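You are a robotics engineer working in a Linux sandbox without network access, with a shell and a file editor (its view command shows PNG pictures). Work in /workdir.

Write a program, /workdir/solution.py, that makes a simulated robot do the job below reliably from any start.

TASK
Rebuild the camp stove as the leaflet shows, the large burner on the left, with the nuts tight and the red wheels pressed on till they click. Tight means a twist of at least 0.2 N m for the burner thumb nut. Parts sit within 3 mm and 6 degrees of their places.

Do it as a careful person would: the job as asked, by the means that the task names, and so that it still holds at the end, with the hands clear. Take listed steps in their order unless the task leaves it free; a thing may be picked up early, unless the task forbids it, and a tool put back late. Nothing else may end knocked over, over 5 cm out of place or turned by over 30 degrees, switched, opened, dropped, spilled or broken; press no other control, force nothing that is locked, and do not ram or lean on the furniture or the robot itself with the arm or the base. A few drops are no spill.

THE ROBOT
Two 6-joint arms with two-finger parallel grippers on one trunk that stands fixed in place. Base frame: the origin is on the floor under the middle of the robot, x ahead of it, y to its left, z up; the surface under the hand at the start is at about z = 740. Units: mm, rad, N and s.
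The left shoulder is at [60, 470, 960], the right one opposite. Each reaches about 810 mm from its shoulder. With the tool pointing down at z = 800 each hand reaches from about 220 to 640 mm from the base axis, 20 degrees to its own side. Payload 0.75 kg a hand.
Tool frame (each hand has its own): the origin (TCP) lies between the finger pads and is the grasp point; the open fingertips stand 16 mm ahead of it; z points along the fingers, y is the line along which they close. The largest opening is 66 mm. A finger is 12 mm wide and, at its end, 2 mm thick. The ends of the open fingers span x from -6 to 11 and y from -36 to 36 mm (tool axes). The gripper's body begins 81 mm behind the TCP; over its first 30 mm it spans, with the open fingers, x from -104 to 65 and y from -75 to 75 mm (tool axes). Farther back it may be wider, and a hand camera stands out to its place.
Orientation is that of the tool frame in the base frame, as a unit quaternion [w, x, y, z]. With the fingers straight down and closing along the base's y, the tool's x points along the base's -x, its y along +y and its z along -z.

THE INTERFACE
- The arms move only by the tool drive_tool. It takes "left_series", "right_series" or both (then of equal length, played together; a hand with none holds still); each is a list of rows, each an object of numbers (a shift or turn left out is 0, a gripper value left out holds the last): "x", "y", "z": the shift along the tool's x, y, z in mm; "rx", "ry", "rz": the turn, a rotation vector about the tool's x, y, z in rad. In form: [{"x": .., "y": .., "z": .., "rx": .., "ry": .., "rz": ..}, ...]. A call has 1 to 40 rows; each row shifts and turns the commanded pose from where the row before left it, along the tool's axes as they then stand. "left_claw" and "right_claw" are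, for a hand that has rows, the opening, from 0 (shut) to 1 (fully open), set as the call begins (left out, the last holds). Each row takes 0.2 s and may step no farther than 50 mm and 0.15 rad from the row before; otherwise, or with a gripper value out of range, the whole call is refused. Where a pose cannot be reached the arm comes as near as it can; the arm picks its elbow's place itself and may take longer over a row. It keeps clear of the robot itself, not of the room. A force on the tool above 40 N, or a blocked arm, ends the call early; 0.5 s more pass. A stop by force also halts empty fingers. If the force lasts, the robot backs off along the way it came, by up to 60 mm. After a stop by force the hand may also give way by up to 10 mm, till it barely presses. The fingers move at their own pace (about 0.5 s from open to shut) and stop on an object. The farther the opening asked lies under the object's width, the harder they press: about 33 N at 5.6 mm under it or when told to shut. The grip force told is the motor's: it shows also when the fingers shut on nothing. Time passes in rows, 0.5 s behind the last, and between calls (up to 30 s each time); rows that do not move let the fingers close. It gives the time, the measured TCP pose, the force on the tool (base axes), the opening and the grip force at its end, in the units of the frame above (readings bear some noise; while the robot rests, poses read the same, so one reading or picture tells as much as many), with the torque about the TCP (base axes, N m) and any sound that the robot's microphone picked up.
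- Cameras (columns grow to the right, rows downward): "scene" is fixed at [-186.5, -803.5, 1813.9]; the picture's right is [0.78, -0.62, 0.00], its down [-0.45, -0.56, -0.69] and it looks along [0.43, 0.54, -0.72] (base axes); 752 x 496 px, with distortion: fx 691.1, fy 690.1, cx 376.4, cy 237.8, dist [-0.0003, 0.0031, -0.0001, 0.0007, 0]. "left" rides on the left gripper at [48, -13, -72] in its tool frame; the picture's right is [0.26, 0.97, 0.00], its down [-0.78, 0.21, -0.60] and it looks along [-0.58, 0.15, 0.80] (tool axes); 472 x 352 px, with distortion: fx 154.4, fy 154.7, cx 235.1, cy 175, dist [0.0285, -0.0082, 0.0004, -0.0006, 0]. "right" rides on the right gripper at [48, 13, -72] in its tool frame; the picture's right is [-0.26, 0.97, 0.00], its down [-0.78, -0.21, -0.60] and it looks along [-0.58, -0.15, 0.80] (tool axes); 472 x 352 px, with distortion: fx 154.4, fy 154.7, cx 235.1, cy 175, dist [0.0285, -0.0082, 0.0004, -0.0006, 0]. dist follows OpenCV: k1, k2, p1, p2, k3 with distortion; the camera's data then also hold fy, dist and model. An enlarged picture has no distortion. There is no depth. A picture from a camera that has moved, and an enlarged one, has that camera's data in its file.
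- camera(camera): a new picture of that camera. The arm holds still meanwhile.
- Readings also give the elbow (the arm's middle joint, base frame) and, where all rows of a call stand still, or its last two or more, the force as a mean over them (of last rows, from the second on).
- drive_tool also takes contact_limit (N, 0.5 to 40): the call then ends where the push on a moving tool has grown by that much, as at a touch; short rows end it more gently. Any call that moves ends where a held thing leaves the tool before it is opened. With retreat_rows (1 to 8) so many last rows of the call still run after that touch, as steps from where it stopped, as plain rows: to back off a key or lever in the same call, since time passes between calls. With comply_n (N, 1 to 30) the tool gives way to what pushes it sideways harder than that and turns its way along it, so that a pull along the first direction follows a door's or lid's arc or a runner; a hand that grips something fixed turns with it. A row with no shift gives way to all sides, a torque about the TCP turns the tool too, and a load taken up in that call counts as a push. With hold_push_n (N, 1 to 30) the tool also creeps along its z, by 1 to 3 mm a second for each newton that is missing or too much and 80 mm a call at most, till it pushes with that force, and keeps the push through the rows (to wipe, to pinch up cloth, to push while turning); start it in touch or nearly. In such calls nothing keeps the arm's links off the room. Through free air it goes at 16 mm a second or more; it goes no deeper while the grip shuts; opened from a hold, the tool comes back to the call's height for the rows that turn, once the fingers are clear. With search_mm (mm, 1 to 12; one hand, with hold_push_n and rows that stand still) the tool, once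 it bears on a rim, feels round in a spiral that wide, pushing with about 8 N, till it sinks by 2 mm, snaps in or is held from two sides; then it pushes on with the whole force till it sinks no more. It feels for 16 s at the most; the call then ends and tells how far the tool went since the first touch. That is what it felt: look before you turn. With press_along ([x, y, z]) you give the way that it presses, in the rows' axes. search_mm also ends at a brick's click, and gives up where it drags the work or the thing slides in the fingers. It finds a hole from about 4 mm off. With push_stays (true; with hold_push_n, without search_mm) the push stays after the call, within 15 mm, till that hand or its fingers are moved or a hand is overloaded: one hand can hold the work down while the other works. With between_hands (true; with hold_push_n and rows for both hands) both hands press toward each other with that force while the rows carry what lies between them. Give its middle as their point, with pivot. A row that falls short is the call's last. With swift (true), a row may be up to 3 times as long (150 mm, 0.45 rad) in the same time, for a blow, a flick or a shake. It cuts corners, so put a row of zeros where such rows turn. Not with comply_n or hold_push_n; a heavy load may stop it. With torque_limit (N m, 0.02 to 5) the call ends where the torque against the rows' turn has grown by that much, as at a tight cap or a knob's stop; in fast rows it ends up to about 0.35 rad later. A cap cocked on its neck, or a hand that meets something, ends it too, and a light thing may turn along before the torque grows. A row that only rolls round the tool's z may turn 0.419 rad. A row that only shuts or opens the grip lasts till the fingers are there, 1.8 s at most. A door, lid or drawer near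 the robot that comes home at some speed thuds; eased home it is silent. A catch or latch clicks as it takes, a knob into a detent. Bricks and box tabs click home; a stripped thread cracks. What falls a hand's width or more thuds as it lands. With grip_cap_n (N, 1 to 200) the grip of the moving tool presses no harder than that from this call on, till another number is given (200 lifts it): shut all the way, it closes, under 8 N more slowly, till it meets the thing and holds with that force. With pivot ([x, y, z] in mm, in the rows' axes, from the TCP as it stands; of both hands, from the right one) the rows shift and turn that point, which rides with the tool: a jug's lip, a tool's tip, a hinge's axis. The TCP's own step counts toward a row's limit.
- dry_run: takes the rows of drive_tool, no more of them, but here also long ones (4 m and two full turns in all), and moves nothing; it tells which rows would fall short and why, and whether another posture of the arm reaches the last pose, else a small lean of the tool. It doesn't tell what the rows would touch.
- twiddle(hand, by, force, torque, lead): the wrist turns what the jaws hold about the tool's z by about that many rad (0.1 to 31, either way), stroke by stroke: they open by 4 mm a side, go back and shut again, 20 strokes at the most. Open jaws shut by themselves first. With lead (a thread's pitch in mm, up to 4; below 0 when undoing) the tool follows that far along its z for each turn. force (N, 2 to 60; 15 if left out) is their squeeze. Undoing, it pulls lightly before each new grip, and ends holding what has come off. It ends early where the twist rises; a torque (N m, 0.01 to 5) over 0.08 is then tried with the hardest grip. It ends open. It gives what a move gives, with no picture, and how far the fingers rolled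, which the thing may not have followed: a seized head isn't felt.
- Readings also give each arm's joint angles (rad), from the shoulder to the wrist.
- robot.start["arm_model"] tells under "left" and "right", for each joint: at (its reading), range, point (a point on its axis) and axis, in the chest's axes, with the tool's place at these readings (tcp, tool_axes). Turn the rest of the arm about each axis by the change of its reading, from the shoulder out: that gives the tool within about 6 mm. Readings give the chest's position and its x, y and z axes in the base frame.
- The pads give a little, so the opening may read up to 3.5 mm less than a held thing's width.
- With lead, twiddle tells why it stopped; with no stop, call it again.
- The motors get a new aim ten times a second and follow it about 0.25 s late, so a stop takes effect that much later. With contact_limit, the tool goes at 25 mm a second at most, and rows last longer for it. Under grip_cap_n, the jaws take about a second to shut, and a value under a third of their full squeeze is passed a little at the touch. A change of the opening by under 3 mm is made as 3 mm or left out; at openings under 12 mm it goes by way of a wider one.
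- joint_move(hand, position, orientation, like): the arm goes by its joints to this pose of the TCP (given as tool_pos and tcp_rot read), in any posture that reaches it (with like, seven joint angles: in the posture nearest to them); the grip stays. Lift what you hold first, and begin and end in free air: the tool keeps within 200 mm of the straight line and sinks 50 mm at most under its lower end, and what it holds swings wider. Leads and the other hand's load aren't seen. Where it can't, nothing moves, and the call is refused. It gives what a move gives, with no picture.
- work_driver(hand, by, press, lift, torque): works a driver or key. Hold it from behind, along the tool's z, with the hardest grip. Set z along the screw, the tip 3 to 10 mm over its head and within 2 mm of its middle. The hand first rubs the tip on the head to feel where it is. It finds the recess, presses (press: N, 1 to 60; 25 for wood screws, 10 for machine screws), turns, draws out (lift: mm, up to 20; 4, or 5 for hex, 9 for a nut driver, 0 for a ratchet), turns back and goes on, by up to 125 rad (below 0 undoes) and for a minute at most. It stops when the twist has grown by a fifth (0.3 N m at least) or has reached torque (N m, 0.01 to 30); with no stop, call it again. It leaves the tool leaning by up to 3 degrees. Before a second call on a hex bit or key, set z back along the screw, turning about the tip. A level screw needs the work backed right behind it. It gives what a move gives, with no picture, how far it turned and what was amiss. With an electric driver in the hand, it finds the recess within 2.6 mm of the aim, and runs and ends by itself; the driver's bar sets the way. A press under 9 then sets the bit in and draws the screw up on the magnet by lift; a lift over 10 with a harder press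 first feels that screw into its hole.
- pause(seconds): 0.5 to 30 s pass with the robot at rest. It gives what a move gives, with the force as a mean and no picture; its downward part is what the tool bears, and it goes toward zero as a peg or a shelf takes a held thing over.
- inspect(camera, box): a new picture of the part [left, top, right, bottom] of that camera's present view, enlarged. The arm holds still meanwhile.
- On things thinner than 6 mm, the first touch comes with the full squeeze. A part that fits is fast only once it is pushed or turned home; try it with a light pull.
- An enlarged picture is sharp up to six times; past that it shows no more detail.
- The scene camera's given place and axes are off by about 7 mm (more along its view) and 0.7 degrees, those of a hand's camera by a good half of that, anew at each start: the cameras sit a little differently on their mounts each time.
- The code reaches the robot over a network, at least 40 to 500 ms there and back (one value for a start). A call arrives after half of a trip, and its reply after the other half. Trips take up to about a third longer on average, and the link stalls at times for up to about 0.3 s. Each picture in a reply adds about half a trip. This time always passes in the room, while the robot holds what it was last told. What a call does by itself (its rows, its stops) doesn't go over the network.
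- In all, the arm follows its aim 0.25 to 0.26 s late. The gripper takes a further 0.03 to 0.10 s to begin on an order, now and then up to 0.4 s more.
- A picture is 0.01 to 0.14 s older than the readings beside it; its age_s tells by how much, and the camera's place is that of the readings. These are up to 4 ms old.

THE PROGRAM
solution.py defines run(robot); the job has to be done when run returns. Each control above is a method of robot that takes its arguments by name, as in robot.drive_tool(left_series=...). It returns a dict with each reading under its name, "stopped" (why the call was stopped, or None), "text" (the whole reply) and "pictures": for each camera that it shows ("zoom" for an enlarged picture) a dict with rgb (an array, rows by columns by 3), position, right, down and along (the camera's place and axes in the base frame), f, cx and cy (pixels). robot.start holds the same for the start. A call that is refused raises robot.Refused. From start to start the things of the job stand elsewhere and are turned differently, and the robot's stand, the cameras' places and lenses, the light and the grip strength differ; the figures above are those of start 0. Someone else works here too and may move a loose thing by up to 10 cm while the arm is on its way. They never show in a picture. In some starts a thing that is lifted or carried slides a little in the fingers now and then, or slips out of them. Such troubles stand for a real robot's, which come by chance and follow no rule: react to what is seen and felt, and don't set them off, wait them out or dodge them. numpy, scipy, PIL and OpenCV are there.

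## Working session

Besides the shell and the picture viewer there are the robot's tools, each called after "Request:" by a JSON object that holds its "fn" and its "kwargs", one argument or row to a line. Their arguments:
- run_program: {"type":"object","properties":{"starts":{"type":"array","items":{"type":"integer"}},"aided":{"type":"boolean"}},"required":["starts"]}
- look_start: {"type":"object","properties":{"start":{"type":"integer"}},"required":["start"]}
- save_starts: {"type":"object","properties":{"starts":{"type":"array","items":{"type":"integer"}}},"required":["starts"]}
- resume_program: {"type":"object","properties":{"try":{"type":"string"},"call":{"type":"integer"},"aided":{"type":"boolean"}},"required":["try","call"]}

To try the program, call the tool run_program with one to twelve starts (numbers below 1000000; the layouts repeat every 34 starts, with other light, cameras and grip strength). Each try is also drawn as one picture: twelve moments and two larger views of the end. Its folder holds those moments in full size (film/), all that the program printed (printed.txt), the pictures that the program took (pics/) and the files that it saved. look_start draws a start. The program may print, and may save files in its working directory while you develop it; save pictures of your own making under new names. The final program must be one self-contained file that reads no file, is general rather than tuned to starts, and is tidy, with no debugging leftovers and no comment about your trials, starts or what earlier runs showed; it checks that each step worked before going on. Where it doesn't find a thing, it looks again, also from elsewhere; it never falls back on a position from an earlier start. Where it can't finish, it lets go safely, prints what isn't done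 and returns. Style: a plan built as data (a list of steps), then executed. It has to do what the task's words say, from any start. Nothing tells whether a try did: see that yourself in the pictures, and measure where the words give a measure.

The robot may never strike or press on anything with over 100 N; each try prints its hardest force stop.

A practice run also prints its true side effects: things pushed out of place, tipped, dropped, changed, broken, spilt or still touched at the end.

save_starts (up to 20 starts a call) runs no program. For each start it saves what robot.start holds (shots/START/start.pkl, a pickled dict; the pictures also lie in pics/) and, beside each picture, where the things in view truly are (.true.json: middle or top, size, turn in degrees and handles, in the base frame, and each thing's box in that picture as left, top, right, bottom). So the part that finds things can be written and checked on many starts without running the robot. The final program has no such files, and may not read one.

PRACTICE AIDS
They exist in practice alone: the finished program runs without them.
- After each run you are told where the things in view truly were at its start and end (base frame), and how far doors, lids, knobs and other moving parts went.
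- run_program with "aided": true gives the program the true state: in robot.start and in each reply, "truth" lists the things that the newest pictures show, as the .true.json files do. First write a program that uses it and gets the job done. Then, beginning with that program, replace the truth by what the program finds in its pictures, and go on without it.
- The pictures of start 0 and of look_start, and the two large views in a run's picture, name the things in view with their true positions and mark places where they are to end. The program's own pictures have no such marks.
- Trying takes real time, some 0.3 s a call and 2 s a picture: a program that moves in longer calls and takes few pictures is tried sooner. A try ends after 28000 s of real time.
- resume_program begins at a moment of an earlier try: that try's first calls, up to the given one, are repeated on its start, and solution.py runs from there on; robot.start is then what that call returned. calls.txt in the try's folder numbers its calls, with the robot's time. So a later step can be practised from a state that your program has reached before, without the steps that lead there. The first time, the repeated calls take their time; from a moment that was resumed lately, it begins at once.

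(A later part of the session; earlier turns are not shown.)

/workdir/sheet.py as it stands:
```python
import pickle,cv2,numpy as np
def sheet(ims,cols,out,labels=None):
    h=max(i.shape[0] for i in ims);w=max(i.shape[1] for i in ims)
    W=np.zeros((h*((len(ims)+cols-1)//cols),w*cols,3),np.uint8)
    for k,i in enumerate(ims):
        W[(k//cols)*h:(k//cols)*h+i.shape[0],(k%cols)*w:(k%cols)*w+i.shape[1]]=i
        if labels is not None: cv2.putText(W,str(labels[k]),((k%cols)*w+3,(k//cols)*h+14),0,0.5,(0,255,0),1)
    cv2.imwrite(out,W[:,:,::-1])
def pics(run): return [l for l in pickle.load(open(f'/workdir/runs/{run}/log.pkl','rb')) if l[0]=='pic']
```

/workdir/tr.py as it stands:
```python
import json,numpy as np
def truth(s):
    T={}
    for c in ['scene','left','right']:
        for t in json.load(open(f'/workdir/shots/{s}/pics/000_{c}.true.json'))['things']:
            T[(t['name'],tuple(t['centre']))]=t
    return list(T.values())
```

```bash
cd /workdir; cat src/c_things.py src/d_chain.py
```

```text
# ---------------------------------------------------------------- the things of the job
# The stove's frame lies on top of its body, midway between the posts; x leads to the small burner, y to the back.

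TABLE, BOARD, STOVE_TOP = 740.0, 748.0, 787.5
BURNER_X = {"large": -80.0, "small": 80.0}
SPINDLE_Y = -90.0
POST_TOP, STUD_TOP, SPINDLE_TOP = 41.0, 57.5, 15.0

POST = [(0, 0, 0), (48.9, 0, .7), (48.9, 2.5, .5), (45.9, 5.4, 1), (8.8, 5.4, 1), (8.8, 37.4, .5), (6.5, 40.8, .3),
        (2.9, 40.8, .5), (2.9, 55.4, .5), (1.4, 57.4, .3), (0, 57.4, 0)]
SPINDLE = [(0, 0, 0), (8.9, 0, .5), (8.9, 3.8, 1), (2.85, 3.8, 1), (2.85, 12.4, .5), (1.35, 14.8, .5), (0, 14.8, 0)]
STOVE_BODIES = [Lines(rounded_box(-150.2, 150.2, -60.1, 68.2, 8, 0)),
                Lines(rounded_box(-27.8, 27.8, -101.35, -78.7, 0, 0), pitch=3),
                Lines(rounded_box(-160, 160, -118, 77.8, 13.7, -3.2), 0.5),
                *(Lathe(POST, (x, 0, 0)) for x in BURNER_X.values()),
                *(Lathe(SPINDLE, (x, SPINDLE_Y, 0)) for x in BURNER_X.values())]


class Kind:
    """A kind of part. Its frame lies in the middle of its underside."""

    def __init__(self, name, colour, profile, face, circles, grip=None, grip_height=1.0, extras=()):
        self.name, self.colour, self.profile, self.extras = name, colour, profile, extras
        self.radius = max(corner[0] for corner in profile)
        self.height = max([corner[1] for corner in profile] + [high[2] for _, _, high in extras])
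        self.face = face
        self.circles = [(radius, 1 / len(circles)) for radius in circles]
        self.grip, self.grip_height = grip or 2 * self.radius, grip_height
        self.shape = Shape(self.bodies(np.eye(4)))
        self.solids = [circle(radius, height) for radius, height, _ in profile if height > 0]
        self.solids += [place(upright((0, 0, 0), yaw), [(x, y, high[2]) for x in (low[0], high[0]) for y in (low[1], high[1])])
                        for yaw, low, high in extras]

    def bodies(self, pose):
        return [Lathe(self.profile, pose[:3, 3], min(2.5, self.radius / 10)),
                *(Block(pose @ upright((0, 0, 0), yaw), low, high, 0.6) for yaw, low, high in self.extras)]

    def hull(self, margin=0.0):
        return np.vstack([circle(self.radius + margin, z) for z in (-margin, self.height + margin)])


def bored(radius, rim, bore, chamfer, height=8.0):
    """Profile of a disc with a chamfered bore, from the corners of its rim."""
    return [(bore + chamfer, 0, 0), *rim, (bore + chamfer, height, 1), (bore, height - chamfer, 1),
            (bore, chamfer, 1 if radius > 15 else 0), (bore + chamfer, 0, 0)]


def burner_kinds(size, dish, ring, plate):
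    """The parts of one burner; face is a (radius, height) on which the part's colour shows."""
    dish_rim = [(dish - 14, 0, 0), (dish, 5.8, .5), (dish, 7, 1), (dish - 1, 7, 0), (dish - 14, 2.3, 0),
                (16.6, 2.3, .5), (16.6, 11.4, .5), (16.1, 12, .5)]
    ribbed_rim = [(ring - 1, 0, .2), (ring - 1, 6.5, .1), (0.9 * ring, 8, 1)]
    plain_rim = [(ring, 0, .5), (ring, 7.5, .5), (ring - 0.3, 8, 1)]
    plate_rim = [(plate, 0, 1), (plate, 7.5, 1), (plate - 0.5, 8, .3)]
    return [Kind(f"{size} dish", "steel", bored(dish, dish_rim, 9.75, 1.2, 12), (dish - 12, 6), (dish, dish, 10), 33.2, 3.5),
            Kind(f"{size} ribbed ring", "brass", bored(ring, ribbed_rim, 9.75, 1.2), (ring / 2 + 4, 8), (ring - 1.5, 10)),
            Kind(f"{size} plain ring", "steel", bored(ring, plain_rim, 9.75, 1.2), (ring / 2 + 5, 8), (ring, ring, 10)),
            Kind(f"{size} plate", "black", bored(plate, plate_rim, 3.8, 1.4), (plate / 2 + 3, 8), (plate,))]


KINDS = {kind.name: kind for kind in [
    *burner_kinds("large", 46, 28, 29), *burner_kinds("small", 38, 21, 22),
    Kind("thumb nut", "steel", bored(12, [(12.2, 0.5, .3), (12.2, 11, .2), (11.3, 12, 1)], 3.2, 0.9, 12),
         (7.5, 12), (11.5, 11.5, 3.6), 25, 3.0),
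    Kind("red wheel", "red", [(0, 0, 0), (15.6, 0, .6), (15.6, 15.5, 1), (8, 17, 0), (0, 17, 0)], (8, 16), (15.6,), 32, 5.0),
    Kind("pan support", "black", [(50, 0, 1), (56, 0, 1), (56, 6.5, 1), (50, 6.5, 1), (50, 0, 0)], (53, 6.5), (50, 56), 7.3, 56.0,
         [(k * np.pi / 2, low, high) for k in range(4)
          for low, high in (((50.9, -3.7, 0), (55.7, 3.7, 66)), ((22.3, -3.7, 55.3), (55.7, 3.7, 66)))])]}


def finger_shape(opening):
    """The outer edges of both fingers, in the tool's frame."""
    edges = np.array([[(9.24, 0, 15.37), (-0.43, -0.12, 15.03)], [(-0.43, -0.12, 15.03), (-14.96, 3.9, -25)],
                      [(9.24, 1.82, 15.37), (16.3, 17.4, -20)]])
    return Shape([Lines((edges + [0, opening / 2, 0]) * [1, side, 1], pitch=2) for side in (-1, 1)])


def finger_hulls(opening):
    """Corners of a convex body round each finger, in the tool's frame."""
    corners = np.array([(-0.5, 0, 15.3), (9.3, 0, 15.5), (-0.5, 2, 15.3), (9.3, 2, 15.5), (21, 3, -22), (17, 18, -20),
                        (-13, 18, -20), (28, 5, -42), (26, 32, -42), (-24, 32, -45), (-27, 7, -60), (-27, 42, -78),
                        (26, 42, -78), (26, 7, -78)])
    return [(corners + [0, opening / 2, 0]) * [1, side, 1] for side in (-1, 1)]


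STOVE_HULL = np.array([(x, y, z) for x in (-160, 160) for y in (-118, 88) for z in (0, TABLE - STOVE_TOP)], float)
STOVE_PAINT = np.array([(x, y, 0) for x in (-60, -50, -40, 40, 50, 60) for y in (-105, -90, -75)], float)

# The leaflet's frame lies in the middle of its lower edge; it leans back along x.
LEAFLET_CORNERS = np.array([(0, 212, 0), (0, -212, 0), (151, -212, 261.5), (151, 212, 261.5)], float)
LEAFLET_SHAPE = Shape([Lines(list(zip(LEAFLET_CORNERS, np.roll(LEAFLET_CORNERS, 1, 0))), pitch=8)])


def tint(colours, paint):
    """Redness, blueness and brightness of colours, measured against the stove's paint."""
    red, green, blue = np.moveaxis(np.log(colours / paint + 0.01), -1, 0)
    return red - green, blue - green, green


def looks(name, colours, paint):
    """How well (0 to 1) colours agree with a material."""
    red, blue, bright = tint(colours, paint)
    above = lambda value, limit, soft=0.04: np.clip(0.5 + (value - limit) / (2 * soft), 0, 1)
    grey = above(-red, -0.09) * above(blue, -0.05)
    return {"red": above(red, 0.30) * above(blue, -0.3), "brass": above(-blue, 0.28, 0.08) * above(-red, -0.4),
            "steel": grey * above(bright, -1.1, 0.15), "black": grey * above(-bright, 0.72, 0.15),
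            "wood": above(red, 0.04, 0.02) * above(-blue, -0.02, 0.02) * above(blue, -0.4)}[name]


# ---------------------------------------------------------------- the arm's links

def about_y(a):
    c, s = np.cos(a), np.sin(a)
    return np.array([[c, 0, s], [0, 1, 0], [-s, 0, c]])


def about_z(a):
    c, s = np.cos(a), np.sin(a)
    return np.array([[c, -s, 0], [s, c, 0], [0, 0, 1]])


def aim(heading, lean):
    """Tool orientation: closing axis level, fingers leaning from straight down toward the heading."""
    return about_z(heading) @ about_y(np.pi - lean)


class Chain:
    """Waist, shoulder, elbow, forearm roll, wrist pitch and wrist roll, with the errors of their readings."""

    UPPER, FORE, HAND, BEND = 305.94, 300.0, 200.0, 0.1974
    LOW = np.array([-2.2, -1.2, 0.40, -1.9, 0.30, -2.9])
    HIGH = np.array([2.2, 1.19, 2.85, 1.9, 2.12, 2.9])

    def __init__(self, shoulder, errors=np.zeros(18)):
        self.shoulder, self.errors = np.array(shoulder, float), errors
        self.base = nudged(frame(None, shoulder), errors[6:12])
        self.tip = nudged(np.eye(4), errors[12:])

    def tool(self, joints):
        q = joints + self.errors[:6]
        upper, fore = q[1] + self.BEND, q[1] + q[2]
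        wrist = self.UPPER * about_y(upper)[:, 2] + self.FORE * about_y(fore)[:, 2]
        rotation = about_z(q[0]) @ about_y(fore) @ about_z(q[3]) @ about_y(q[4]) @ about_z(q[5])
        return self.base @ frame(rotation, about_z(q[0]) @ wrist + self.HAND * rotation[:, 2]) @ self.tip

    def joints(self, pose):
        """Readings at which the tool has this pose; out of reach, the elbow comes out straighter than it can be."""
        pose = inverse(self.base) @ pose @ inverse(self.tip)
        x, y, z = pose[:3, 3] - self.HAND * pose[:3, 2]
        span = max(np.sqrt(x * x + y * y + z * z), 10.0)
        cosine = (span ** 2 - self.UPPER ** 2 - self.FORE ** 2) / (2 * self.UPPER * self.FORE)
        elbow = np.arccos(min(cosine, 1.0)) - max(cosine - 1, 0)
        upper = np.arctan2(np.hypot(x, y), z) - np.arctan2(self.FORE * np.sin(elbow),
                                                           self.UPPER + self.FORE * np.cos(elbow))
        waist = np.arctan2(y, x)
        rest = (about_z(waist) @ about_y(upper + elbow)).T @ pose[:3, :3]
        return np.array([waist, upper - self.BEND, elbow + self.BEND, np.arctan2(rest[1, 2], rest[0, 2]),
                         np.arccos(np.clip(rest[2, 2], -1, 1)), np.arctan2(rest[2, 1], -rest[2, 0])]) - self.errors[:6]

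    def room(self, pose):
        """How far (rad) the nearest joint is from the end of its working range; below zero, out of reach."""
        q = self.joints(pose)
        return min((q - self.LOW).min(), (self.HIGH - q).min())

    def jacobian(self, joints):
        """Shift (mm) and turn of the tool, in base axes, for each joint."""
        here = self.tool(joints)
        moved = [self.tool(joints + step) for step in 1e-5 * np.eye(6)]
        return np.array([np.r_[m[:3, 3] - here[:3, 3], turn_vector(m[:3, :3] @ here[:3, :3].T)] for m in moved]).T / 1e-5
```

```bash
cd /workdir; cat src/e_arm.py src/f_find.py
```

```text
# ---------------------------------------------------------------- moving and looking

class Trouble(Exception):
    """A step did not work out."""


def straight(start, end, pace, swing=0.12):
    """Poses along the straight way from start to end, at most pace (mm) and swing (rad) apart."""
    shift, spin = end[:3, 3] - start[:3, 3], turn_vector(end[:3, :3] @ start[:3, :3].T)
    count = int(np.ceil(max(length(shift) / pace, length(spin) / swing, 1)))
    return [frame(turn(spin * k / count) @ start[:3, :3], start[:3, 3] + shift * k / count)
            for k in range(1, count + 1)]


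class Arm:
    """One arm with its hand and camera. Poses are true poses, as far as the calibration goes."""

    CAMERAS = {"left": frame(turn([-0.5439, -0.41837, 1.26417]), [48.3, -12.9, -72.1]),
               "right": frame(turn([-0.44808, -0.58243, 1.75928]), [48.3, 12.9, -72.1])}
    ERROR_SPREAD = np.array([.03, .03, .03, .06, .06, .06, 20, 20, 6, .012, .012, .02, .7, .7, .7, .004, .004, .004])
    FULL_OPENING = 66.0

    def __init__(self, robot, side):
        self.robot, self.side = robot, side
        self.shoulder = np.add(robot.start["chest position"], robot.start["arm_model"][side]["point"][1])
        self.told = self.chain = Chain(self.shoulder)
        self.mount = self.CAMERAS[side]
        self.sightings = []
        self.take(robot.start)
        self.learnt = np.zeros((2, 6))
        self.command = self.q + self.play(self.q).mean(0)
        self.travel = np.zeros(6)

    def take(self, reply):
        w, x, y, z = reply[f"{self.side}_tcp_rot"]
        self.q = self.told.joints(frame(Rotation.from_quat([x, y, z, w]).as_matrix(), reply[f"{self.side}_tool_pos"]))
        self.opening = reply[f"{self.side}_width"]
        self.force, self.torque = (np.array(reply[f"{self.side}_{name}"]) for name in ("wrist_force", "torque"))

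    @property
    def pose(self):
        return self.chain.tool(self.q)

    def play(self, q):
        """How far each joint's command has to lead its reading, when the joint turns up and when it turns down."""
        lever = (np.sin(q[1] + Chain.BEND) + np.sin(q[1] + q[2])) / 2
        return self.learnt + 1e-3 * np.array([[3, -2, 6, 3, 5, 4], [-3, -8 - 45 * lever, -12, -3, -5, -4]])

    def send(self, commands, opening=None, rest=2, **options):
        """Drive through these joint commands, then rest for some rows. Gives the reply's text."""
        rows = []
        for command in commands:
            start = self.command
            step = step_between(self.told.tool(start), self.told.tool(command))
            count = int(np.ceil(max(length(step[:3]) / 44, length(step[3:]) / 0.135, 1)))
            for k in range(1, count + 1):
                before, self.command = self.command, start + (command - start) * k / count
                step = step_between(self.told.tool(before), self.told.tool(self.command))
                rows.append(dict(zip(("x", "y", "z", "rx", "ry", "rz"), step.tolist())))
        rows += [{"x": 0.0}] * rest
        if opening is not None:
            options[f"{self.side}_claw"] = float(np.clip(opening / self.FULL_OPENING, 0, 1))
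        text = ""
        for first in range(0, len(rows), 40):
            reply = self.robot.drive_tool(**{f"{self.side}_series": rows[first:first + 40]}, **options)
            self.take(reply)
            text += reply["text"]
            if reply["stopped"]:
                self.command = self.q.copy()
                raise Trouble(f"the {self.side} arm stopped: {reply['stopped']}")
        return text

    def commands(self, poses, push=np.zeros(6)):
        """Joint commands that take the tool through these poses, with the joints' play taken up first."""
        out, before, lead = [], self.q, self.command - self.q
        for pose in poses:
            q = self.chain.joints(pose)
            if q[2] < 0.3 or q[1] > 1.215:
                raise Trouble(f"out of the {self.side} arm's reach")
            change, play = q - before, self.play(q)
            moving = np.abs(change) > 4e-4
            lead = np.where(moving, np.where(change > 0, play[0], play[1]), lead)
            self.travel = np.where(moving, np.where(self.travel * change > 0, self.travel, 0) + change, self.travel)
            if not out:
                out.append(before + lead)
            out.append(q + lead)
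            before = q
        return out

    def follow(self, poses, free=True, **options):
        """Move through the poses; in free air, learn from where the joints come to rest."""
        self.travel = np.zeros(6)
        text = self.send(self.commands(poses), **options)
        if free:
            miss = self.command - self.q - self.play(self.q)
            went = np.array([self.travel > 0.004, self.travel < -0.004])
            self.learnt += np.clip((miss * went).sum(0), -0.02, 0.02) * np.where(went, 0.7, 0.3)
        return text

    def go(self, *poses, pace=40.0, **options):
        """Move straight to each pose in turn."""
        way = [self.pose]
        for pose in poses:
            way += straight(way[-1], pose, pace)
        return self.follow(way[1:], **options)

    def grip(self, opening, **options):
        return self.send([], opening=opening, rest=3, **options)

    def look(self, points=None):
        """A picture from the hand's camera; an enlarged one round the points, if any are given."""
        box = None if points is None else self.box_round(points)
        if box is None:
            picture = self.robot.camera(camera=self.side)["pictures"][self.side]
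        else:
            picture = self.robot.inspect(camera=self.side, box=box)["pictures"]["zoom"]
        return self.view_of(picture)

    def view_of(self, picture):
        view = View(picture)
        view.q, view.opening = self.told.joints(view.told @ inverse(self.CAMERAS[self.side])), self.opening
        self.mask(view)
        return view

    def mask(self, view):
        """Set the view's pose by the present calibration and blank out the fingers."""
        view.tool = self.chain.tool(view.q)
        view.pose = view.tool @ self.mount
        view.free[:] = 1
        for hull in finger_hulls(view.opening):
            view.cover(place(view.tool, hull), 1.5 * view.f[0] / 154)

    def box_round(self, points):
        lens = View(self.robot.start["pictures"][self.side])
        lens.pose = self.pose @ self.mount
        uv = np.clip(lens.project(points), 0, [lens.width - 1, lens.height - 1])
        size = max(np.ptp(uv[:, 0]), np.ptp(uv[:, 1]) * lens.width / lens.height, 78) / lens.width
        if size > 0.7:
            return None
        half = size * np.array([lens.width, lens.height]) / 2
        middle = np.clip((uv.min(0) + uv.max(0)) / 2, half, [lens.width - 1, lens.height - 1] - half)
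        return np.rint(np.r_[middle - half, middle + half]).astype(int).tolist()

    def find_fingers(self, views):
        """Find how the camera sits on the hand from views of the fingers at different openings."""
        sights = []
        for view in views:
            bare = copy.copy(view)
            bare.pose, bare.free = self.CAMERAS[self.side], np.ones_like(view.free)
            sights.append((bare, finger_shape(view.opening)))
        found = best_fit([fit(sights, frame(None, [x, y, 0]), [4, 4, 4, .005, .005, .005], 3, np.eye(4))
                          for x in (-6, 0, 6) for y in (-4, 0, 4)])
        if found.score > 0.5:
            self.mount = inverse(found.pose) @ self.CAMERAS[self.side]
        return found.score > 0.5

    def calibrate(self, stove):
        """Fit the errors of the readings to the sightings of the stove. Gives each sighting's misfit."""
        wanted = []
        for view, local, cov in self.sightings:
            rotation, lever = local[:3, :3], np.cross(np.eye(3), local[:3, 3])
            carry = np.block([[rotation, lever @ rotation], [np.zeros((3, 3)), rotation]])
            cov = 6 * carry @ cov @ carry.T + np.diag([.5, .5, .5, .002, .002, .002]) ** 2
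            wanted.append((view.q, stove @ inverse(local), np.linalg.cholesky(np.linalg.inv(cov)).T))

        def misfits(errors):
            chain = Chain(self.shoulder, errors * self.ERROR_SPREAD)
            return np.array([weight @ step_between(seen, chain.tool(q) @ self.mount) for q, seen, weight in wanted])

        def softened(errors):
            miss = misfits(errors)
            return np.r_[(miss / (1 + (miss ** 2).sum(1, keepdims=True) / 25) ** 0.25).ravel(), errors]

        errors = least_squares(softened, self.chain.errors / self.ERROR_SPREAD, method="lm", xtol=1e-4).x
        self.chain = Chain(self.shoulder, errors * self.ERROR_SPREAD)
        return np.linalg.norm(misfits(errors), axis=1)


# ---------------------------------------------------------------- finding parts

class Part:
    """A part that has been seen somewhere."""

    def __init__(self, kind, pose, score=1.0):
        self.kind, self.pose, self.score = kind, pose, score

    @property
    def middle(self):
        return place(self.pose, [0, 0, self.kind.height / 2])

    def overlaps(self, other):
        return length((self.middle - other.middle)[:2]) < 0.8 * (self.kind.radius + other.kind.radius)


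class Grid:
    """A grid on a level plane, onto which pictures are laid."""

    def __init__(self, low, high, height, pitch):
        self.low, self.pitch = np.array(low, float), pitch
        x, y = np.mgrid[low[0]:high[0]:pitch, low[1]:high[1]:pitch]
        self.points = np.stack([x, y, height + 0 * x], -1)

    def lay(self, view, image):
        """The picture as seen from above, and where it is valid."""
        uv = view.project(self.points).astype(np.float32)
        down = unit(view.pose[:3, 3] - self.points)[..., 2]
        soft = 0.4 * self.pitch * view.scale(self.points[view.shows(uv)].mean(0)) if view.shows(uv).any() else 1
        flat = cv2.remap(cv2.GaussianBlur(image, (0, 0), soft), uv[..., 0], uv[..., 1], cv2.INTER_LINEAR)
        return flat, view.shows(uv) & (down > 0.45)

    def cells(self, points):
        index = np.rint((np.asarray(points)[..., :2] - self.low) / self.pitch).astype(int)
        return tuple(np.moveaxis(np.clip(index, 0, np.subtract(self.points.shape[:2], 1)), -1, 0))


def ring_kernel(radius, width):
    """Weights that answer to edges running round a circle, as in edge_field."""
    half = int(radius + 2.5 * width) + 1
    rows, columns = np.mgrid[-half:half + 1, -half:half + 1]
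    ring = np.exp(-0.5 * ((np.hypot(rows, columns) - radius) / width) ** 2)
    return (ring / ring.sum() * np.exp(2j * np.arctan2(rows, columns))).astype(np.complex64)


def round_spots(view, kinds, grid, count):
    """For each kind, the places where the view shows circles of its size and a face of its colour."""
    tones, valid = grid.lay(view, view.tones)
    if valid.sum() < 300:
        return []
    rows, columns = (slice(index.min(), index.max() + 1) for index in np.nonzero(valid))
    tones, valid, points = tones[rows, columns], valid[rows, columns], grid.points[rows, columns]
    field = edge_field(tones, 0.7 * view.grain) * cv2.erode(valid.astype(np.uint8), np.ones((3, 3)))
    spots = []
    for kind in kinds:
        answer = 0
        for radius, weight in kind.circles:
            kernel = ring_kernel(radius / grid.pitch, (0.5 + 0.03 * radius) / grid.pitch + 0.3)
            answer = answer + weight * sum(cv2.filter2D(part(field).astype(np.float32), -1, part(kernel),
                                                        borderType=cv2.BORDER_CONSTANT) for part in (np.real, np.imag))
        colour = (looks(kind.colour, np.maximum(tones ** 2 - 4, 0), view.paint) * valid).astype(np.float32)
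        answer = answer * (0.15 + cv2.filter2D(colour, -1, np.abs(ring_kernel(kind.face[0] / grid.pitch, 1.0))))
        peaks = (answer == cv2.dilate(answer, np.ones((9, 9)))) & (answer > 0.04)
        order = np.argsort(-answer[peaks])[:count]
        for score, point in zip(answer[peaks][order], points[peaks][order]):
            ray = (point - view.pose[:3, 3]) / (point[2] - view.pose[2, 3])
            top = point + ray * (kind.face[1] - 8)
            spots.append(Part(kind, upright(top - kind.face[1] * UP), score))
    return spots


def share_shown(view, part):
    return view.shows(view.project(place(part.pose, part.kind.hull()))).mean()


def examine(views, guess, spread, enough=0.55):
    """Fit a part near a guess. Its score tells how well outline and colour agree with the pictures."""
    kind = guess.kind
    merit = lambda view: (share_shown(view, guess) ** 3 * view.scale(guess.middle)
                          * unit(view.pose[:3, 3] - guess.middle)[2])
    views = [view for view in sorted(views, key=merit, reverse=True)[:3] if share_shown(view, guess) > 0.5]
    if not views:
        return Part(kind, guess.pose, 0.0)
    sights = [(view, kind.shape) for view in views]
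    blur = min(1 + 0.06 * kind.radius, 3.0)
    spreads = [spread, spread, 5, .2, .2, .2]
    middle = frame(None, [0, 0, kind.height / 2])
    yaws = np.arange(8) * np.pi / 16 if kind.extras else [0.0]
    found = best_fit([fit(sights, guess.pose @ upright((0, 0, 0), yaw), spreads, blur) for yaw in yaws])
    if found.score < enough:
        start = frame(about_z(yaw_of(found.pose)), guess.pose[:3, 3]) @ middle
        tipped = [start @ frame(turn(axis)) @ inverse(middle) for axis in circle(min(0.5, 7 / kind.radius), 0, 5)]
        found = best_fit([found] + [fit(sights, pose, spreads, blur) for pose in tipped])
    faces = [(view, view.colours(place(found.pose, circle(*kind.face)))) for view in views]
    colour = [looks(kind.colour, face, view.paint).mean() for view, face in faces if len(face)]
    return Part(kind, found.pose, found.score * min(1.0, 0.2 + 1.2 * np.mean(colour)) if colour else 0.0)


def find_parts(views, wanted, grid, others=()):
    """Find up to the wanted number of parts of each kind, away from the other parts."""
    spots = sorted((spot for view in views for spot in round_spots(view, list(wanted), grid, 4)),
                   key=lambda spot: -spot.score)
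    tried, found = [], []
    for spot in spots:
        same = [other for other in tried if other.kind is spot.kind]
        sure = [part for part in found if part.score > 0.5]
        if (len(same) < wanted[spot.kind] + 4 and all(length(spot.middle - other.middle) > 9 for other in same)
                and sum(part.kind is spot.kind for part in sure) < wanted[spot.kind]
                and not any(spot.overlaps(part) for part in others)
                and not any(spot.overlaps(part) and part.kind is spot.kind for part in sure)):
            tried.append(spot)
            found.append(examine(views, spot, 5))
    chosen = []
    for part in sorted(found, key=lambda part: -part.score * part.kind.radius ** 0.15):
        if (part.score > 0.25 and sum(other.kind is part.kind for other in chosen) < wanted[part.kind]
                and not any(part.overlaps(other) for other in [*chosen, *others])):
            chosen.append(part)
    return chosen
```

```bash
cd /workdir; cat src/g_bench.py dev.py tplan.py mkcache.py
```

```text
# ---------------------------------------------------------------- the workbench and how to grasp things on it

def hand_points(opening):
    """Points on the skin of the fingers and the hand, in the tool's frame; the fingertips come first."""
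    sections = np.array([(15.3, -0.5, 9.3, 0, 2), (-20, -13, 20, 3, 18), (-44, -23, 28, 5, 32), (-80, -27, 26, 7, 42)])
    points = []
    for z in (15.3, 10, 3, -5, -14, -24, -34, -44, -56, -68, -80):
        x0, x1, y0, y1 = (np.interp(-z, -sections[:, 0], sections[:, k]) for k in range(1, 5))
        points += [(x, side * (opening / 2 + y), z) for side in (-1, 1)
                   for x in np.linspace(x0, x1, 3 if z > 0 else 5) for y in np.linspace(y0, y1, 2 if z > -10 else 3)]
    boxes = [((-34, 34), (-75, 75), (-81, -111)), ((-104, -34), (-30, 30), (-81, -130)),
             ((40, 65), (-24, 24), (-68, -100)), ((-40, 40), (-40, 40), (-150, -230))]
    for xs, ys, zs in boxes:
        points += [(x, y, z) for x in np.linspace(*xs, 5) for y in np.linspace(*ys, 9 if ys[1] > 50 else 4) for z in zs]
    return np.array(points)


class Grasp:
    """A way to hold a part: the heading of the hand and its lean, in the part's own axes."""

    def __init__(self, kind, heading, lean, cost=0.0):
        self.kind, self.heading, self.lean, self.cost = kind, heading, lean, cost
        self.opening = min(kind.grip + 18, Arm.FULL_OPENING)
        along = 4.4 + 2.2 * min(lean / 0.5, 1)
        self.pinch = np.array([along, 0, 15.3])
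        self.point = about_z(heading) @ [-38.0 if kind.extras else 0.0, 0, kind.grip_height]
        self.point[2] += (9.3 - along) * np.sin(lean)

    def tool(self, pose):
        """The tool's pose when it holds a part that has this pose."""
        rotation = aim(self.heading, self.lean)
        return pose @ frame(rotation, self.point - rotation @ self.pinch)


def unspun(pose):
    """The pose of a round part, with no turn about its own axis."""
    return frame(shortest_turn(UP, pose[:3, 2]), pose[:3, 3])


class Bench:
    """What is known of the table: stove, leaflet, loose parts, fitted parts and where the boards lie."""

    LEANS = (0.0, 0.15, 0.3, 0.42, 0.54, 0.64, 0.74)
    MARGINS = (1.0, 4.0, 8.0, 14.0)

    def __init__(self):
        self.stove = self.leaflet = None
        self.loose, self.fitted = [], []
        self.grid = Grid((100, -760), (1000, 760), TABLE + 4, 2.0)
        self.wood, self.seen = (np.zeros(self.grid.points.shape[:2], np.float32) for _ in range(2))

    def stove_shape(self):
        return Shape(STOVE_BODIES, [body for part in self.fitted for body in part.kind.bodies(part.pose)])

    def mounted(self):
        return [Part(part.kind, self.stove @ part.pose) for part in self.fitted]

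    def screen(self, view, parts=()):
        """A copy of the view in which the stove, the leaflet and the given parts are blanked out."""
        view = copy.copy(view)
        view.free = view.free.copy()
        view.cover(place(self.stove, STOVE_HULL))
        if self.leaflet is not None:
            view.cover(place(self.leaflet, LEAFLET_CORNERS))
        for part in [*self.mounted(), *parts]:
            view.cover(place(part.pose, part.kind.hull(1)))
        return view

    def note_ground(self, view):
        """Note where the view shows a wooden board and where the bare table."""
        view = self.screen(view, self.loose)
        colours, valid = self.grid.lay(view, view.rgb.astype(np.float32))
        weight = valid * (300 / np.linalg.norm(self.grid.points - view.pose[:3, 3], axis=2)) ** 4
        self.wood += weight * looks("wood", colours, view.paint)
        self.seen += weight

    def ground(self):
        wood = cv2.blur(self.wood, (3, 3)) > 0.5 * cv2.blur(self.seen, (3, 3))
        return np.where(wood, BOARD, TABLE).astype(np.float32)

    def heights(self, skip=None):
        """A map of how high things stand, apart from the ground and from the part to skip."""
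        solids = [place(self.stove, STOVE_HULL)]
        for x in BURNER_X.values():
            solids += [place(self.stove, circle(radius, top) + [x, y, 0]) for radius, top, y in
                       ((49, 5.4, 0), (9, POST_TOP, 0), (3, STUD_TOP, 0), (9, 4, SPINDLE_Y), (3, SPINDLE_TOP, SPINDLE_Y))]
        if self.leaflet is not None:
            solids += [place(self.leaflet, [(x, y, 1.732 * (front + 3)) for x in (front, 300) for y in (-212, 212)])
                       for front in range(0, 150, 3)]
        for part in self.mounted() + [part for part in self.loose if part is not skip]:
            solids += [place(part.pose, solid) for solid in part.kind.solids]
        tops = np.zeros_like(self.wood)
        for solid in sorted(solids, key=lambda solid: solid[:, 2].max()):
            corners = np.rint(16 * (solid[:, 1::-1] - self.grid.low[::-1]) / self.grid.pitch).astype(np.int32)
            cv2.fillConvexPoly(tops, cv2.convexHull(corners), float(solid[:, 2].max()), shift=4)
        return tops

    def widened(self, tops, margin):
        size = 2 * int(margin / self.grid.pitch) + 1
        return cv2.dilate(tops, cv2.getStructuringElement(cv2.MORPH_ELLIPSE, (size, size)))

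    def judge(self, skip=None):
        """A function that gives the cost of the hand standing at a pose: infinite where it would hit something."""
        tops = self.heights(skip)
        maps, ground = [self.widened(tops, margin) for margin in self.MARGINS], self.widened(self.ground(), 3)

        def cost(tool, points):
            tips = points[:, 2] > 15
            slack = np.where(points[:, 2] < -60, 1.0, 0.5)
            points = place(tool, points)
            cells = self.grid.cells(points)
            hits = [(points[:, 2] < top[cells] + slack * margin).any() for top, margin in zip(maps, self.MARGINS)]
            sunk = max((ground[cells] - points[:, 2])[tips].max() - 1.5, 0)
            return np.inf if hits[0] else np.dot(hits[1:], [6, 1.5, 0.4]) + 0.3 * sunk ** 2

        return cost

    @staticmethod
    def strain(arm, tool, rise):
        """The cost of a pose for the arm's joints: infinite where it cannot stand there and rise from there."""
        q = np.array([arm.chain.joints(shifted(tool, height * UP)) for height in (-2, rise)])
        room = np.minimum(q - Chain.LOW, Chain.HIGH - q).min(0)
        if room.min() < 0:
            return np.inf
        return 4 * (np.maximum(1 - room / [.2, .15, .35, .6, .3, .5], 0) ** 2).sum() + 0.15 * q[0, 5] ** 2

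    def grasps(self, arm, kind, pose, lean, cost, rise=65.0):
        """The possible grasps with one lean on a part at this pose, best first."""
        found = []
        for heading in np.arange(0, 2 * np.pi, np.pi / 2 if kind.extras else np.pi / 18):
            grasp = Grasp(kind, heading, lean)
            tool = grasp.tool(pose)
            grasp.cost = self.strain(arm, tool, rise) + 20 * tool[2, 1] ** 2
            if np.isfinite(grasp.cost):
                grasp.cost += cost(tool, HAND_POINTS(grasp.opening))
            if np.isfinite(grasp.cost):
                found.append(grasp)
        return sorted(found, key=lambda grasp: grasp.cost)


HAND_POINTS = functools.lru_cache(None)(hand_points)
import glob,pickle,json,time
for _f in sorted(glob.glob('/workdir/src/[a-y]_*.py')): exec(compile(open(_f).read(),_f,'exec'))
from sheet import sheet,pics
from tr import truth
np.set_printoptions(suppress=True,linewidth=200,precision=2)
def draw(view,shape,pose,k=1,im=None,col=(0,255,0),gam=0.7):
    if im is None:
        im=cv2.resize(((view.rgb/255.)**gam*255).astype(np.uint8),None,fx=k,fy=k,interpolation=cv2.INTER_CUBIC)
        m=cv2.resize(view.free,None,fx=k,fy=k,interpolation=cv2.INTER_NEAREST)==0
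        im[m,2]=im[m,2]//2+70
    if shape is not None:
      _,uv,_,_=trace(view,outline_in(view,shape,pose),pose)
      for u,v in (uv+0.5)*k-0.5:
        im[int(round(v)),int(round(u))]=col
    return im
def stove_truth(s):
    b=[t for t in truth(s%34) if t['name']=='stove body'][0]
    return upright([*b['centre'][:2],787],np.radians(b['yaw']))@frame(None,[0,15,0])
from dev import *
NM={'large burner dish':'large dish','small burner dish':'small dish','large burner plate':'large plate','small burner plate':'small plate','burner thumb nut':'thumb nut','gas control wheel':'red wheel'}
LF=[(713,76),(682,-106),(702,78),(675,-34),(703,-158),(720,56),(760,-33),(734,-62),(740,16),(713,-105),(765,-20),(761,11),(723,-178),(693,-85),(831,-35),(688,-82),(741,-78),(713,-22),(681,77),(758,-91),(780,60),(765,-22),(781,-30),(719,55),(783,-15),(803,93),(732,-159),(770,-116),(718,-81),(734,35),(761,-184),(772,-55),(735,-75),(699,-20)]
class R: pass
SEAT={'dish':[5.4],'ribbed ring':[17.4,33.4],'plain ring':[25.4],'plate':[41.4],'thumb nut':[49.4],'pan support':[0],'red wheel':[4]}
for n in range(34):
    r=R();r.start=pickle.load(open(f'shots/{n}/start.pkl','rb'));A=[Arm(r,s) for s in('left','right')];b=Bench();b.stove=stove_truth(n);b.leaflet=upright([LF[n][0]-10,LF[n][1],740])
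    for t in truth(n):
        k=KINDS.get(NM.get(t['name'],t['name']))
        if k: b.loose.append(Part(k,upright(np.array(t['centre'])-[0,0,k.height/2],np.radians(t['yaw']) if k.extras else 0)))
    out=[];t0=time.time()
    for nm,z in [('dish',5.4),('ribbed ring',17.4),('plain ring',25.4),('ribbed ring',33.4),('plate',41.4),('thumb nut',49.4),('pan support',0),('red wheel',4)]:
        for size,x in BURNER_X.items():
            k=KINDS.get(nm) or KINDS[size+' '+nm];loc=upright([x,-90 if 'wheel' in nm else 0,z],np.pi/4 if k.extras else 0);T=b.stove@loc;best=(np.inf,)
            P=[p for p in b.loose if p.kind is k];bp=(np.inf,)
            for p in P:
                c=b.judge(p)
                for a in A:
                    for l in b.LEANS:
                        g=b.grasps(a,k,p.pose,l,c);h=b.grasps(a,k,T,l,c) if g else []
                        if g: bp=min(bp,(g[0].cost,a.side[0],l))
                        if h and g[0].cost+h[0].cost+2*l*l<best[0]: best=(g[0].cost+h[0].cost+2*l*l,a.side[0],l,p,g[0].cost,h[0].cost)
            if not P: out.append('-')
            elif best[0]==np.inf: out.append(f'[{size[0]} {nm} NONE pick {bp[0]:.1f}]');b.loose.remove(P[0])
            else: out.append(f'{best[1]}{best[2]*100:.0f}'+(f'({size[0]} {nm} {best[4]:.0f}+{best[5]:.0f})' if best[0]>5 else ''));b.loose.remove(best[3])
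            b.fitted.append(Part(k,loc))
    print(n,round(time.time()-t0),' '.join(out))
from dev import *
S=Shape(STOVE_BODIES)
class R: pass
def wide(v,W,ang):
    P=[v.pose@frame(turn([a,b,c]))@inverse(v.pose)@W for a in np.arange(-ang,ang+.01,.025) for b in np.arange(-ang,ang+.01,.025) for c in np.arange(-ang,ang+.01,.05)]
    return best_fit([fit([(v,S)],p,[15,15,15,.08,.08,.08],7) for p in likeliest(v,S,[P],7,5)])
out={}
for n in (4,6,8,10,12,14,19,25,30,32):
    r=R();r.start=pickle.load(open(f'shots/{n}/start.pkl','rb'));L=pics(f'009_start{n}');W=stove_truth(n);out[n]=[]
    for side in ('left','right'):
        a=Arm(r,side)
        def mk(l): a.opening=l[7];return a.view_of(l[3])
        a.find_fingers([mk(l) for l in L if l[1]==side and l[2]=='finger'][1:])
        C=[mk(l) for l in L if l[1]==side and l[2]=='cal'][1::2];SV=[l for l in L if l[1]==side and l[2]=='survey' and l[3]['f']>200];white=[]
        for k,v in enumerate(C+[mk(l) for l in SV]):
            a.mask(v)
            if len(trace(v,outline_in(v,S,W),W)[0])<250: continue
            f=wide(v,W,.15 if k==0 else .1 if k<3 else .025)
            if f.score>.45: a.sightings.append((v,inverse(v.pose)@f.pose,f.cov));mis=a.calibrate(W);white+=list(v.colours(place(f.pose,[(x,y,0) for x in(-60,-50,-40,40,50,60) for y in(-105,-90,-75)])))
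        for l in SV:
            v=mk(l);out[n].append((l[3],v.pose,v.free,np.median(white,0),side))
pickle.dump(out,open('/tmp/survey.pkl','wb'))
```

```bash
cd /workdir; cat lib0.py | head -80; cat sheet.py tr.py; ls runs; ls runs/009_start4 runs/009_start4/pics | head -30; cat runs/009_start4/calls.txt | head -10; python3 -c "
import pickle
s=pickle.load(open('shots/0/start.pkl','rb'));print(s.keys());print(s['text'][:1500])"
```

```text
import numpy as np, pickle, cv2
from scipy.spatial.transform import Rotation as Rot
def qmat(q): return Rot.from_quat([q[1],q[2],q[3],q[0]]).as_matrix()
def rv(R): return Rot.from_matrix(R).as_rotvec()
def ex(v): return Rot.from_rotvec(v).as_matrix()
DOWN=np.diag([-1.,1,-1])
def orient(az,tilt): return ex([0,0,az])@ex([0,-tilt,0])@DOWN
LOG=[]
class Arm:
    def __init__(s,robot,side):
        s.r=robot;s.side=side;s.read(robot.start);s.pc=s.p.copy();s.Rc=s.R.copy()
    def read(s,r):
        s.last=r;s.p=np.array(r[s.side+'_tool_pos']);s.R=qmat(r[s.side+'_tcp_rot']);s.q=np.array(r[s.side+'_joint angles']);s.f=np.array(r[s.side+'_wrist_force']);s.w=r[s.side+'_width']
    def rows(s,p,R,step=30,ang=0.12):
        d=np.array(p)-s.pc;w=rv(s.Rc.T@R)
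        n=max(1,int(np.ceil(max(np.linalg.norm(d)/step,np.linalg.norm(w)/ang))))
        out=[]
        for i in range(n):
            t=s.Rc.T@d/n
            out.append(dict(zip(['x','y','z','rx','ry','rz'],map(float,[*t,*(w/n)]))))
            s.Rc=s.Rc@ex(w/n)
        s.pc=np.array(p,float)
        return out
    def drive(s,rows,claw=None,**k):
        if claw is not None:k[s.side+'_claw']=claw
        for i in range(0,len(rows),40):
            r=s.r.drive_tool(**{s.side+'_series':rows[i:i+40]},**k)
        s.read(r)
        if r['stopped']:print('STOP',r['stopped'])
        LOG.append(('move',s.side,s.pc.copy(),s.Rc.copy(),{k:v for k,v in r.items() if k!='pictures'}))
        return r
    def go(s,p,R=None,step=30,claw=None,**k):
        return s.drive(s.rows(p,s.Rc if R is None else R,step),claw,**k)
    def pic(s,box=None,tag=''):
        r=s.r.camera(camera=s.side) if box is None else s.r.inspect(camera=s.side,box=[int(b) for b in box])
        s.read(r) if s.side+'_tool_pos' in r else None
        pic=list(r['pictures'].values())[0]
        LOG.append(('pic',s.side,tag,pic,s.p.copy(),s.R.copy(),s.q.copy(),s.w,r.get('truth')))
        return pic
    def show(s,t=''):
        print(t,'err',(s.p-s.pc).round(1),np.degrees(rv(s.R@s.Rc.T)).round(2),'f',s.f,'q',s.q)
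def save(): pickle.dump(LOG,open('log.pkl','wb'))
import pickle,cv2,numpy as np
def sheet(ims,cols,out,labels=None):
    h=max(i.shape[0] for i in ims);w=max(i.shape[1] for i in ims)
    W=np.zeros((h*((len(ims)+cols-1)//cols),w*cols,3),np.uint8)
    for k,i in enumerate(ims):
        W[(k//cols)*h:(k//cols)*h+i.shape[0],(k%cols)*w:(k%cols)*w+i.shape[1]]=i
        if labels is not None: cv2.putText(W,str(labels[k]),((k%cols)*w+3,(k//cols)*h+14),0,0.5,(0,255,0),1)
    cv2.imwrite(out,W[:,:,::-1])
def pics(run): return [l for l in pickle.load(open(f'/workdir/runs/{run}/log.pkl','rb')) if l[0]=='pic']
import json,numpy as np
def truth(s):
    T={}
    for c in ['scene','left','right']:
        for t in json.load(open(f'/workdir/shots/{s}/pics/000_{c}.true.json'))['things']:
            T[(t['name'],tuple(t['centre']))]=t
    return list(T.values())
003_start0
004_start0
005_start0
006_start0
007_start1
007_start2
007_start3
008_start3
009_start10
009_start12
009_start14
009_start19
009_start25
009_start30
009_start32
009_start4
009_start6
009_start8
runs/009_start4:
calls.txt
film
film.png
log.pkl
pics
printed.txt
solution.py

runs/009_start4/pics:
000_left.json
000_left.png
000_right.json
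000_right.png
000_scene.json
000_scene.png
005_left.json
005_left.png
006_zoom.json
006_zoom.png
007_zoom.json
007_zoom.png
009_left.json
009_left.png
010_zoom.json
010_zoom.png
011_zoom.json
011_zoom.png
014_left.json
014_left.png
1 2.9 s drive_tool
2 4.5 s drive_tool
3 5.9 s drive_tool
4 6.1 s camera
5 6.5 s inspect
6 6.9 s inspect
7 8.4 s drive_tool
8 8.7 s camera
9 9.1 s inspect
10 9.5 s inspect
dict_keys(['stopped', 'text', 'clock', 'left_tool_pos', 'left_tcp_rot', 'left_wrist_force', 'left_torque', 'left_width', 'left_gripper_force', 'left_joint angles', 'left_elbow', 'right_tool_pos', 'right_tcp_rot', 'right_wrist_force', 'right_torque', 'right_width', 'right_gripper_force', 'right_joint angles', 'right_elbow', 'chest position', 'chest axes', 'pictures', 'arm_model'])
clock: 0.0
left_tool_pos: [364.1, 206.3, 1039.5]
left_tcp_rot: [-0.004, 0.0, 1.0, 0.003]
left_wrist_force: [-1.0, 0.2, 0.1]
left_torque: [0.06, -0.01, -0.05]
left_width: 66.1
left_gripper_force: 0.0
left_joint angles: [0.714, 0.155, 0.0, 1.442, 0.0, 1.557, 0.714]
left_elbow: [139.2, 400.8, 1247.1]
right_tool_pos: [388.7, -153.2, 973.0]
right_tcp_rot: [-0.003, -0.001, 1.0, -0.004]
right_wrist_force: [0.2, 0.1, 0.3]
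right_torque: [0.02, -0.01, -0.03]
right_width: 66.1
right_gripper_force: 0.0
right_joint angles: [0.768, 0.363, 0.0, 1.365, -0.002, 1.426, 0.766]
right_elbow: [177.1, -357.0, 1219.1]
chest position: [-0.0, -0.2, 960.1]
chest axes: [[1.0, 0.0004, 0.0], [-0.0004, 1.0, 0.0], [0.0, 0.0, 1.0]]
```

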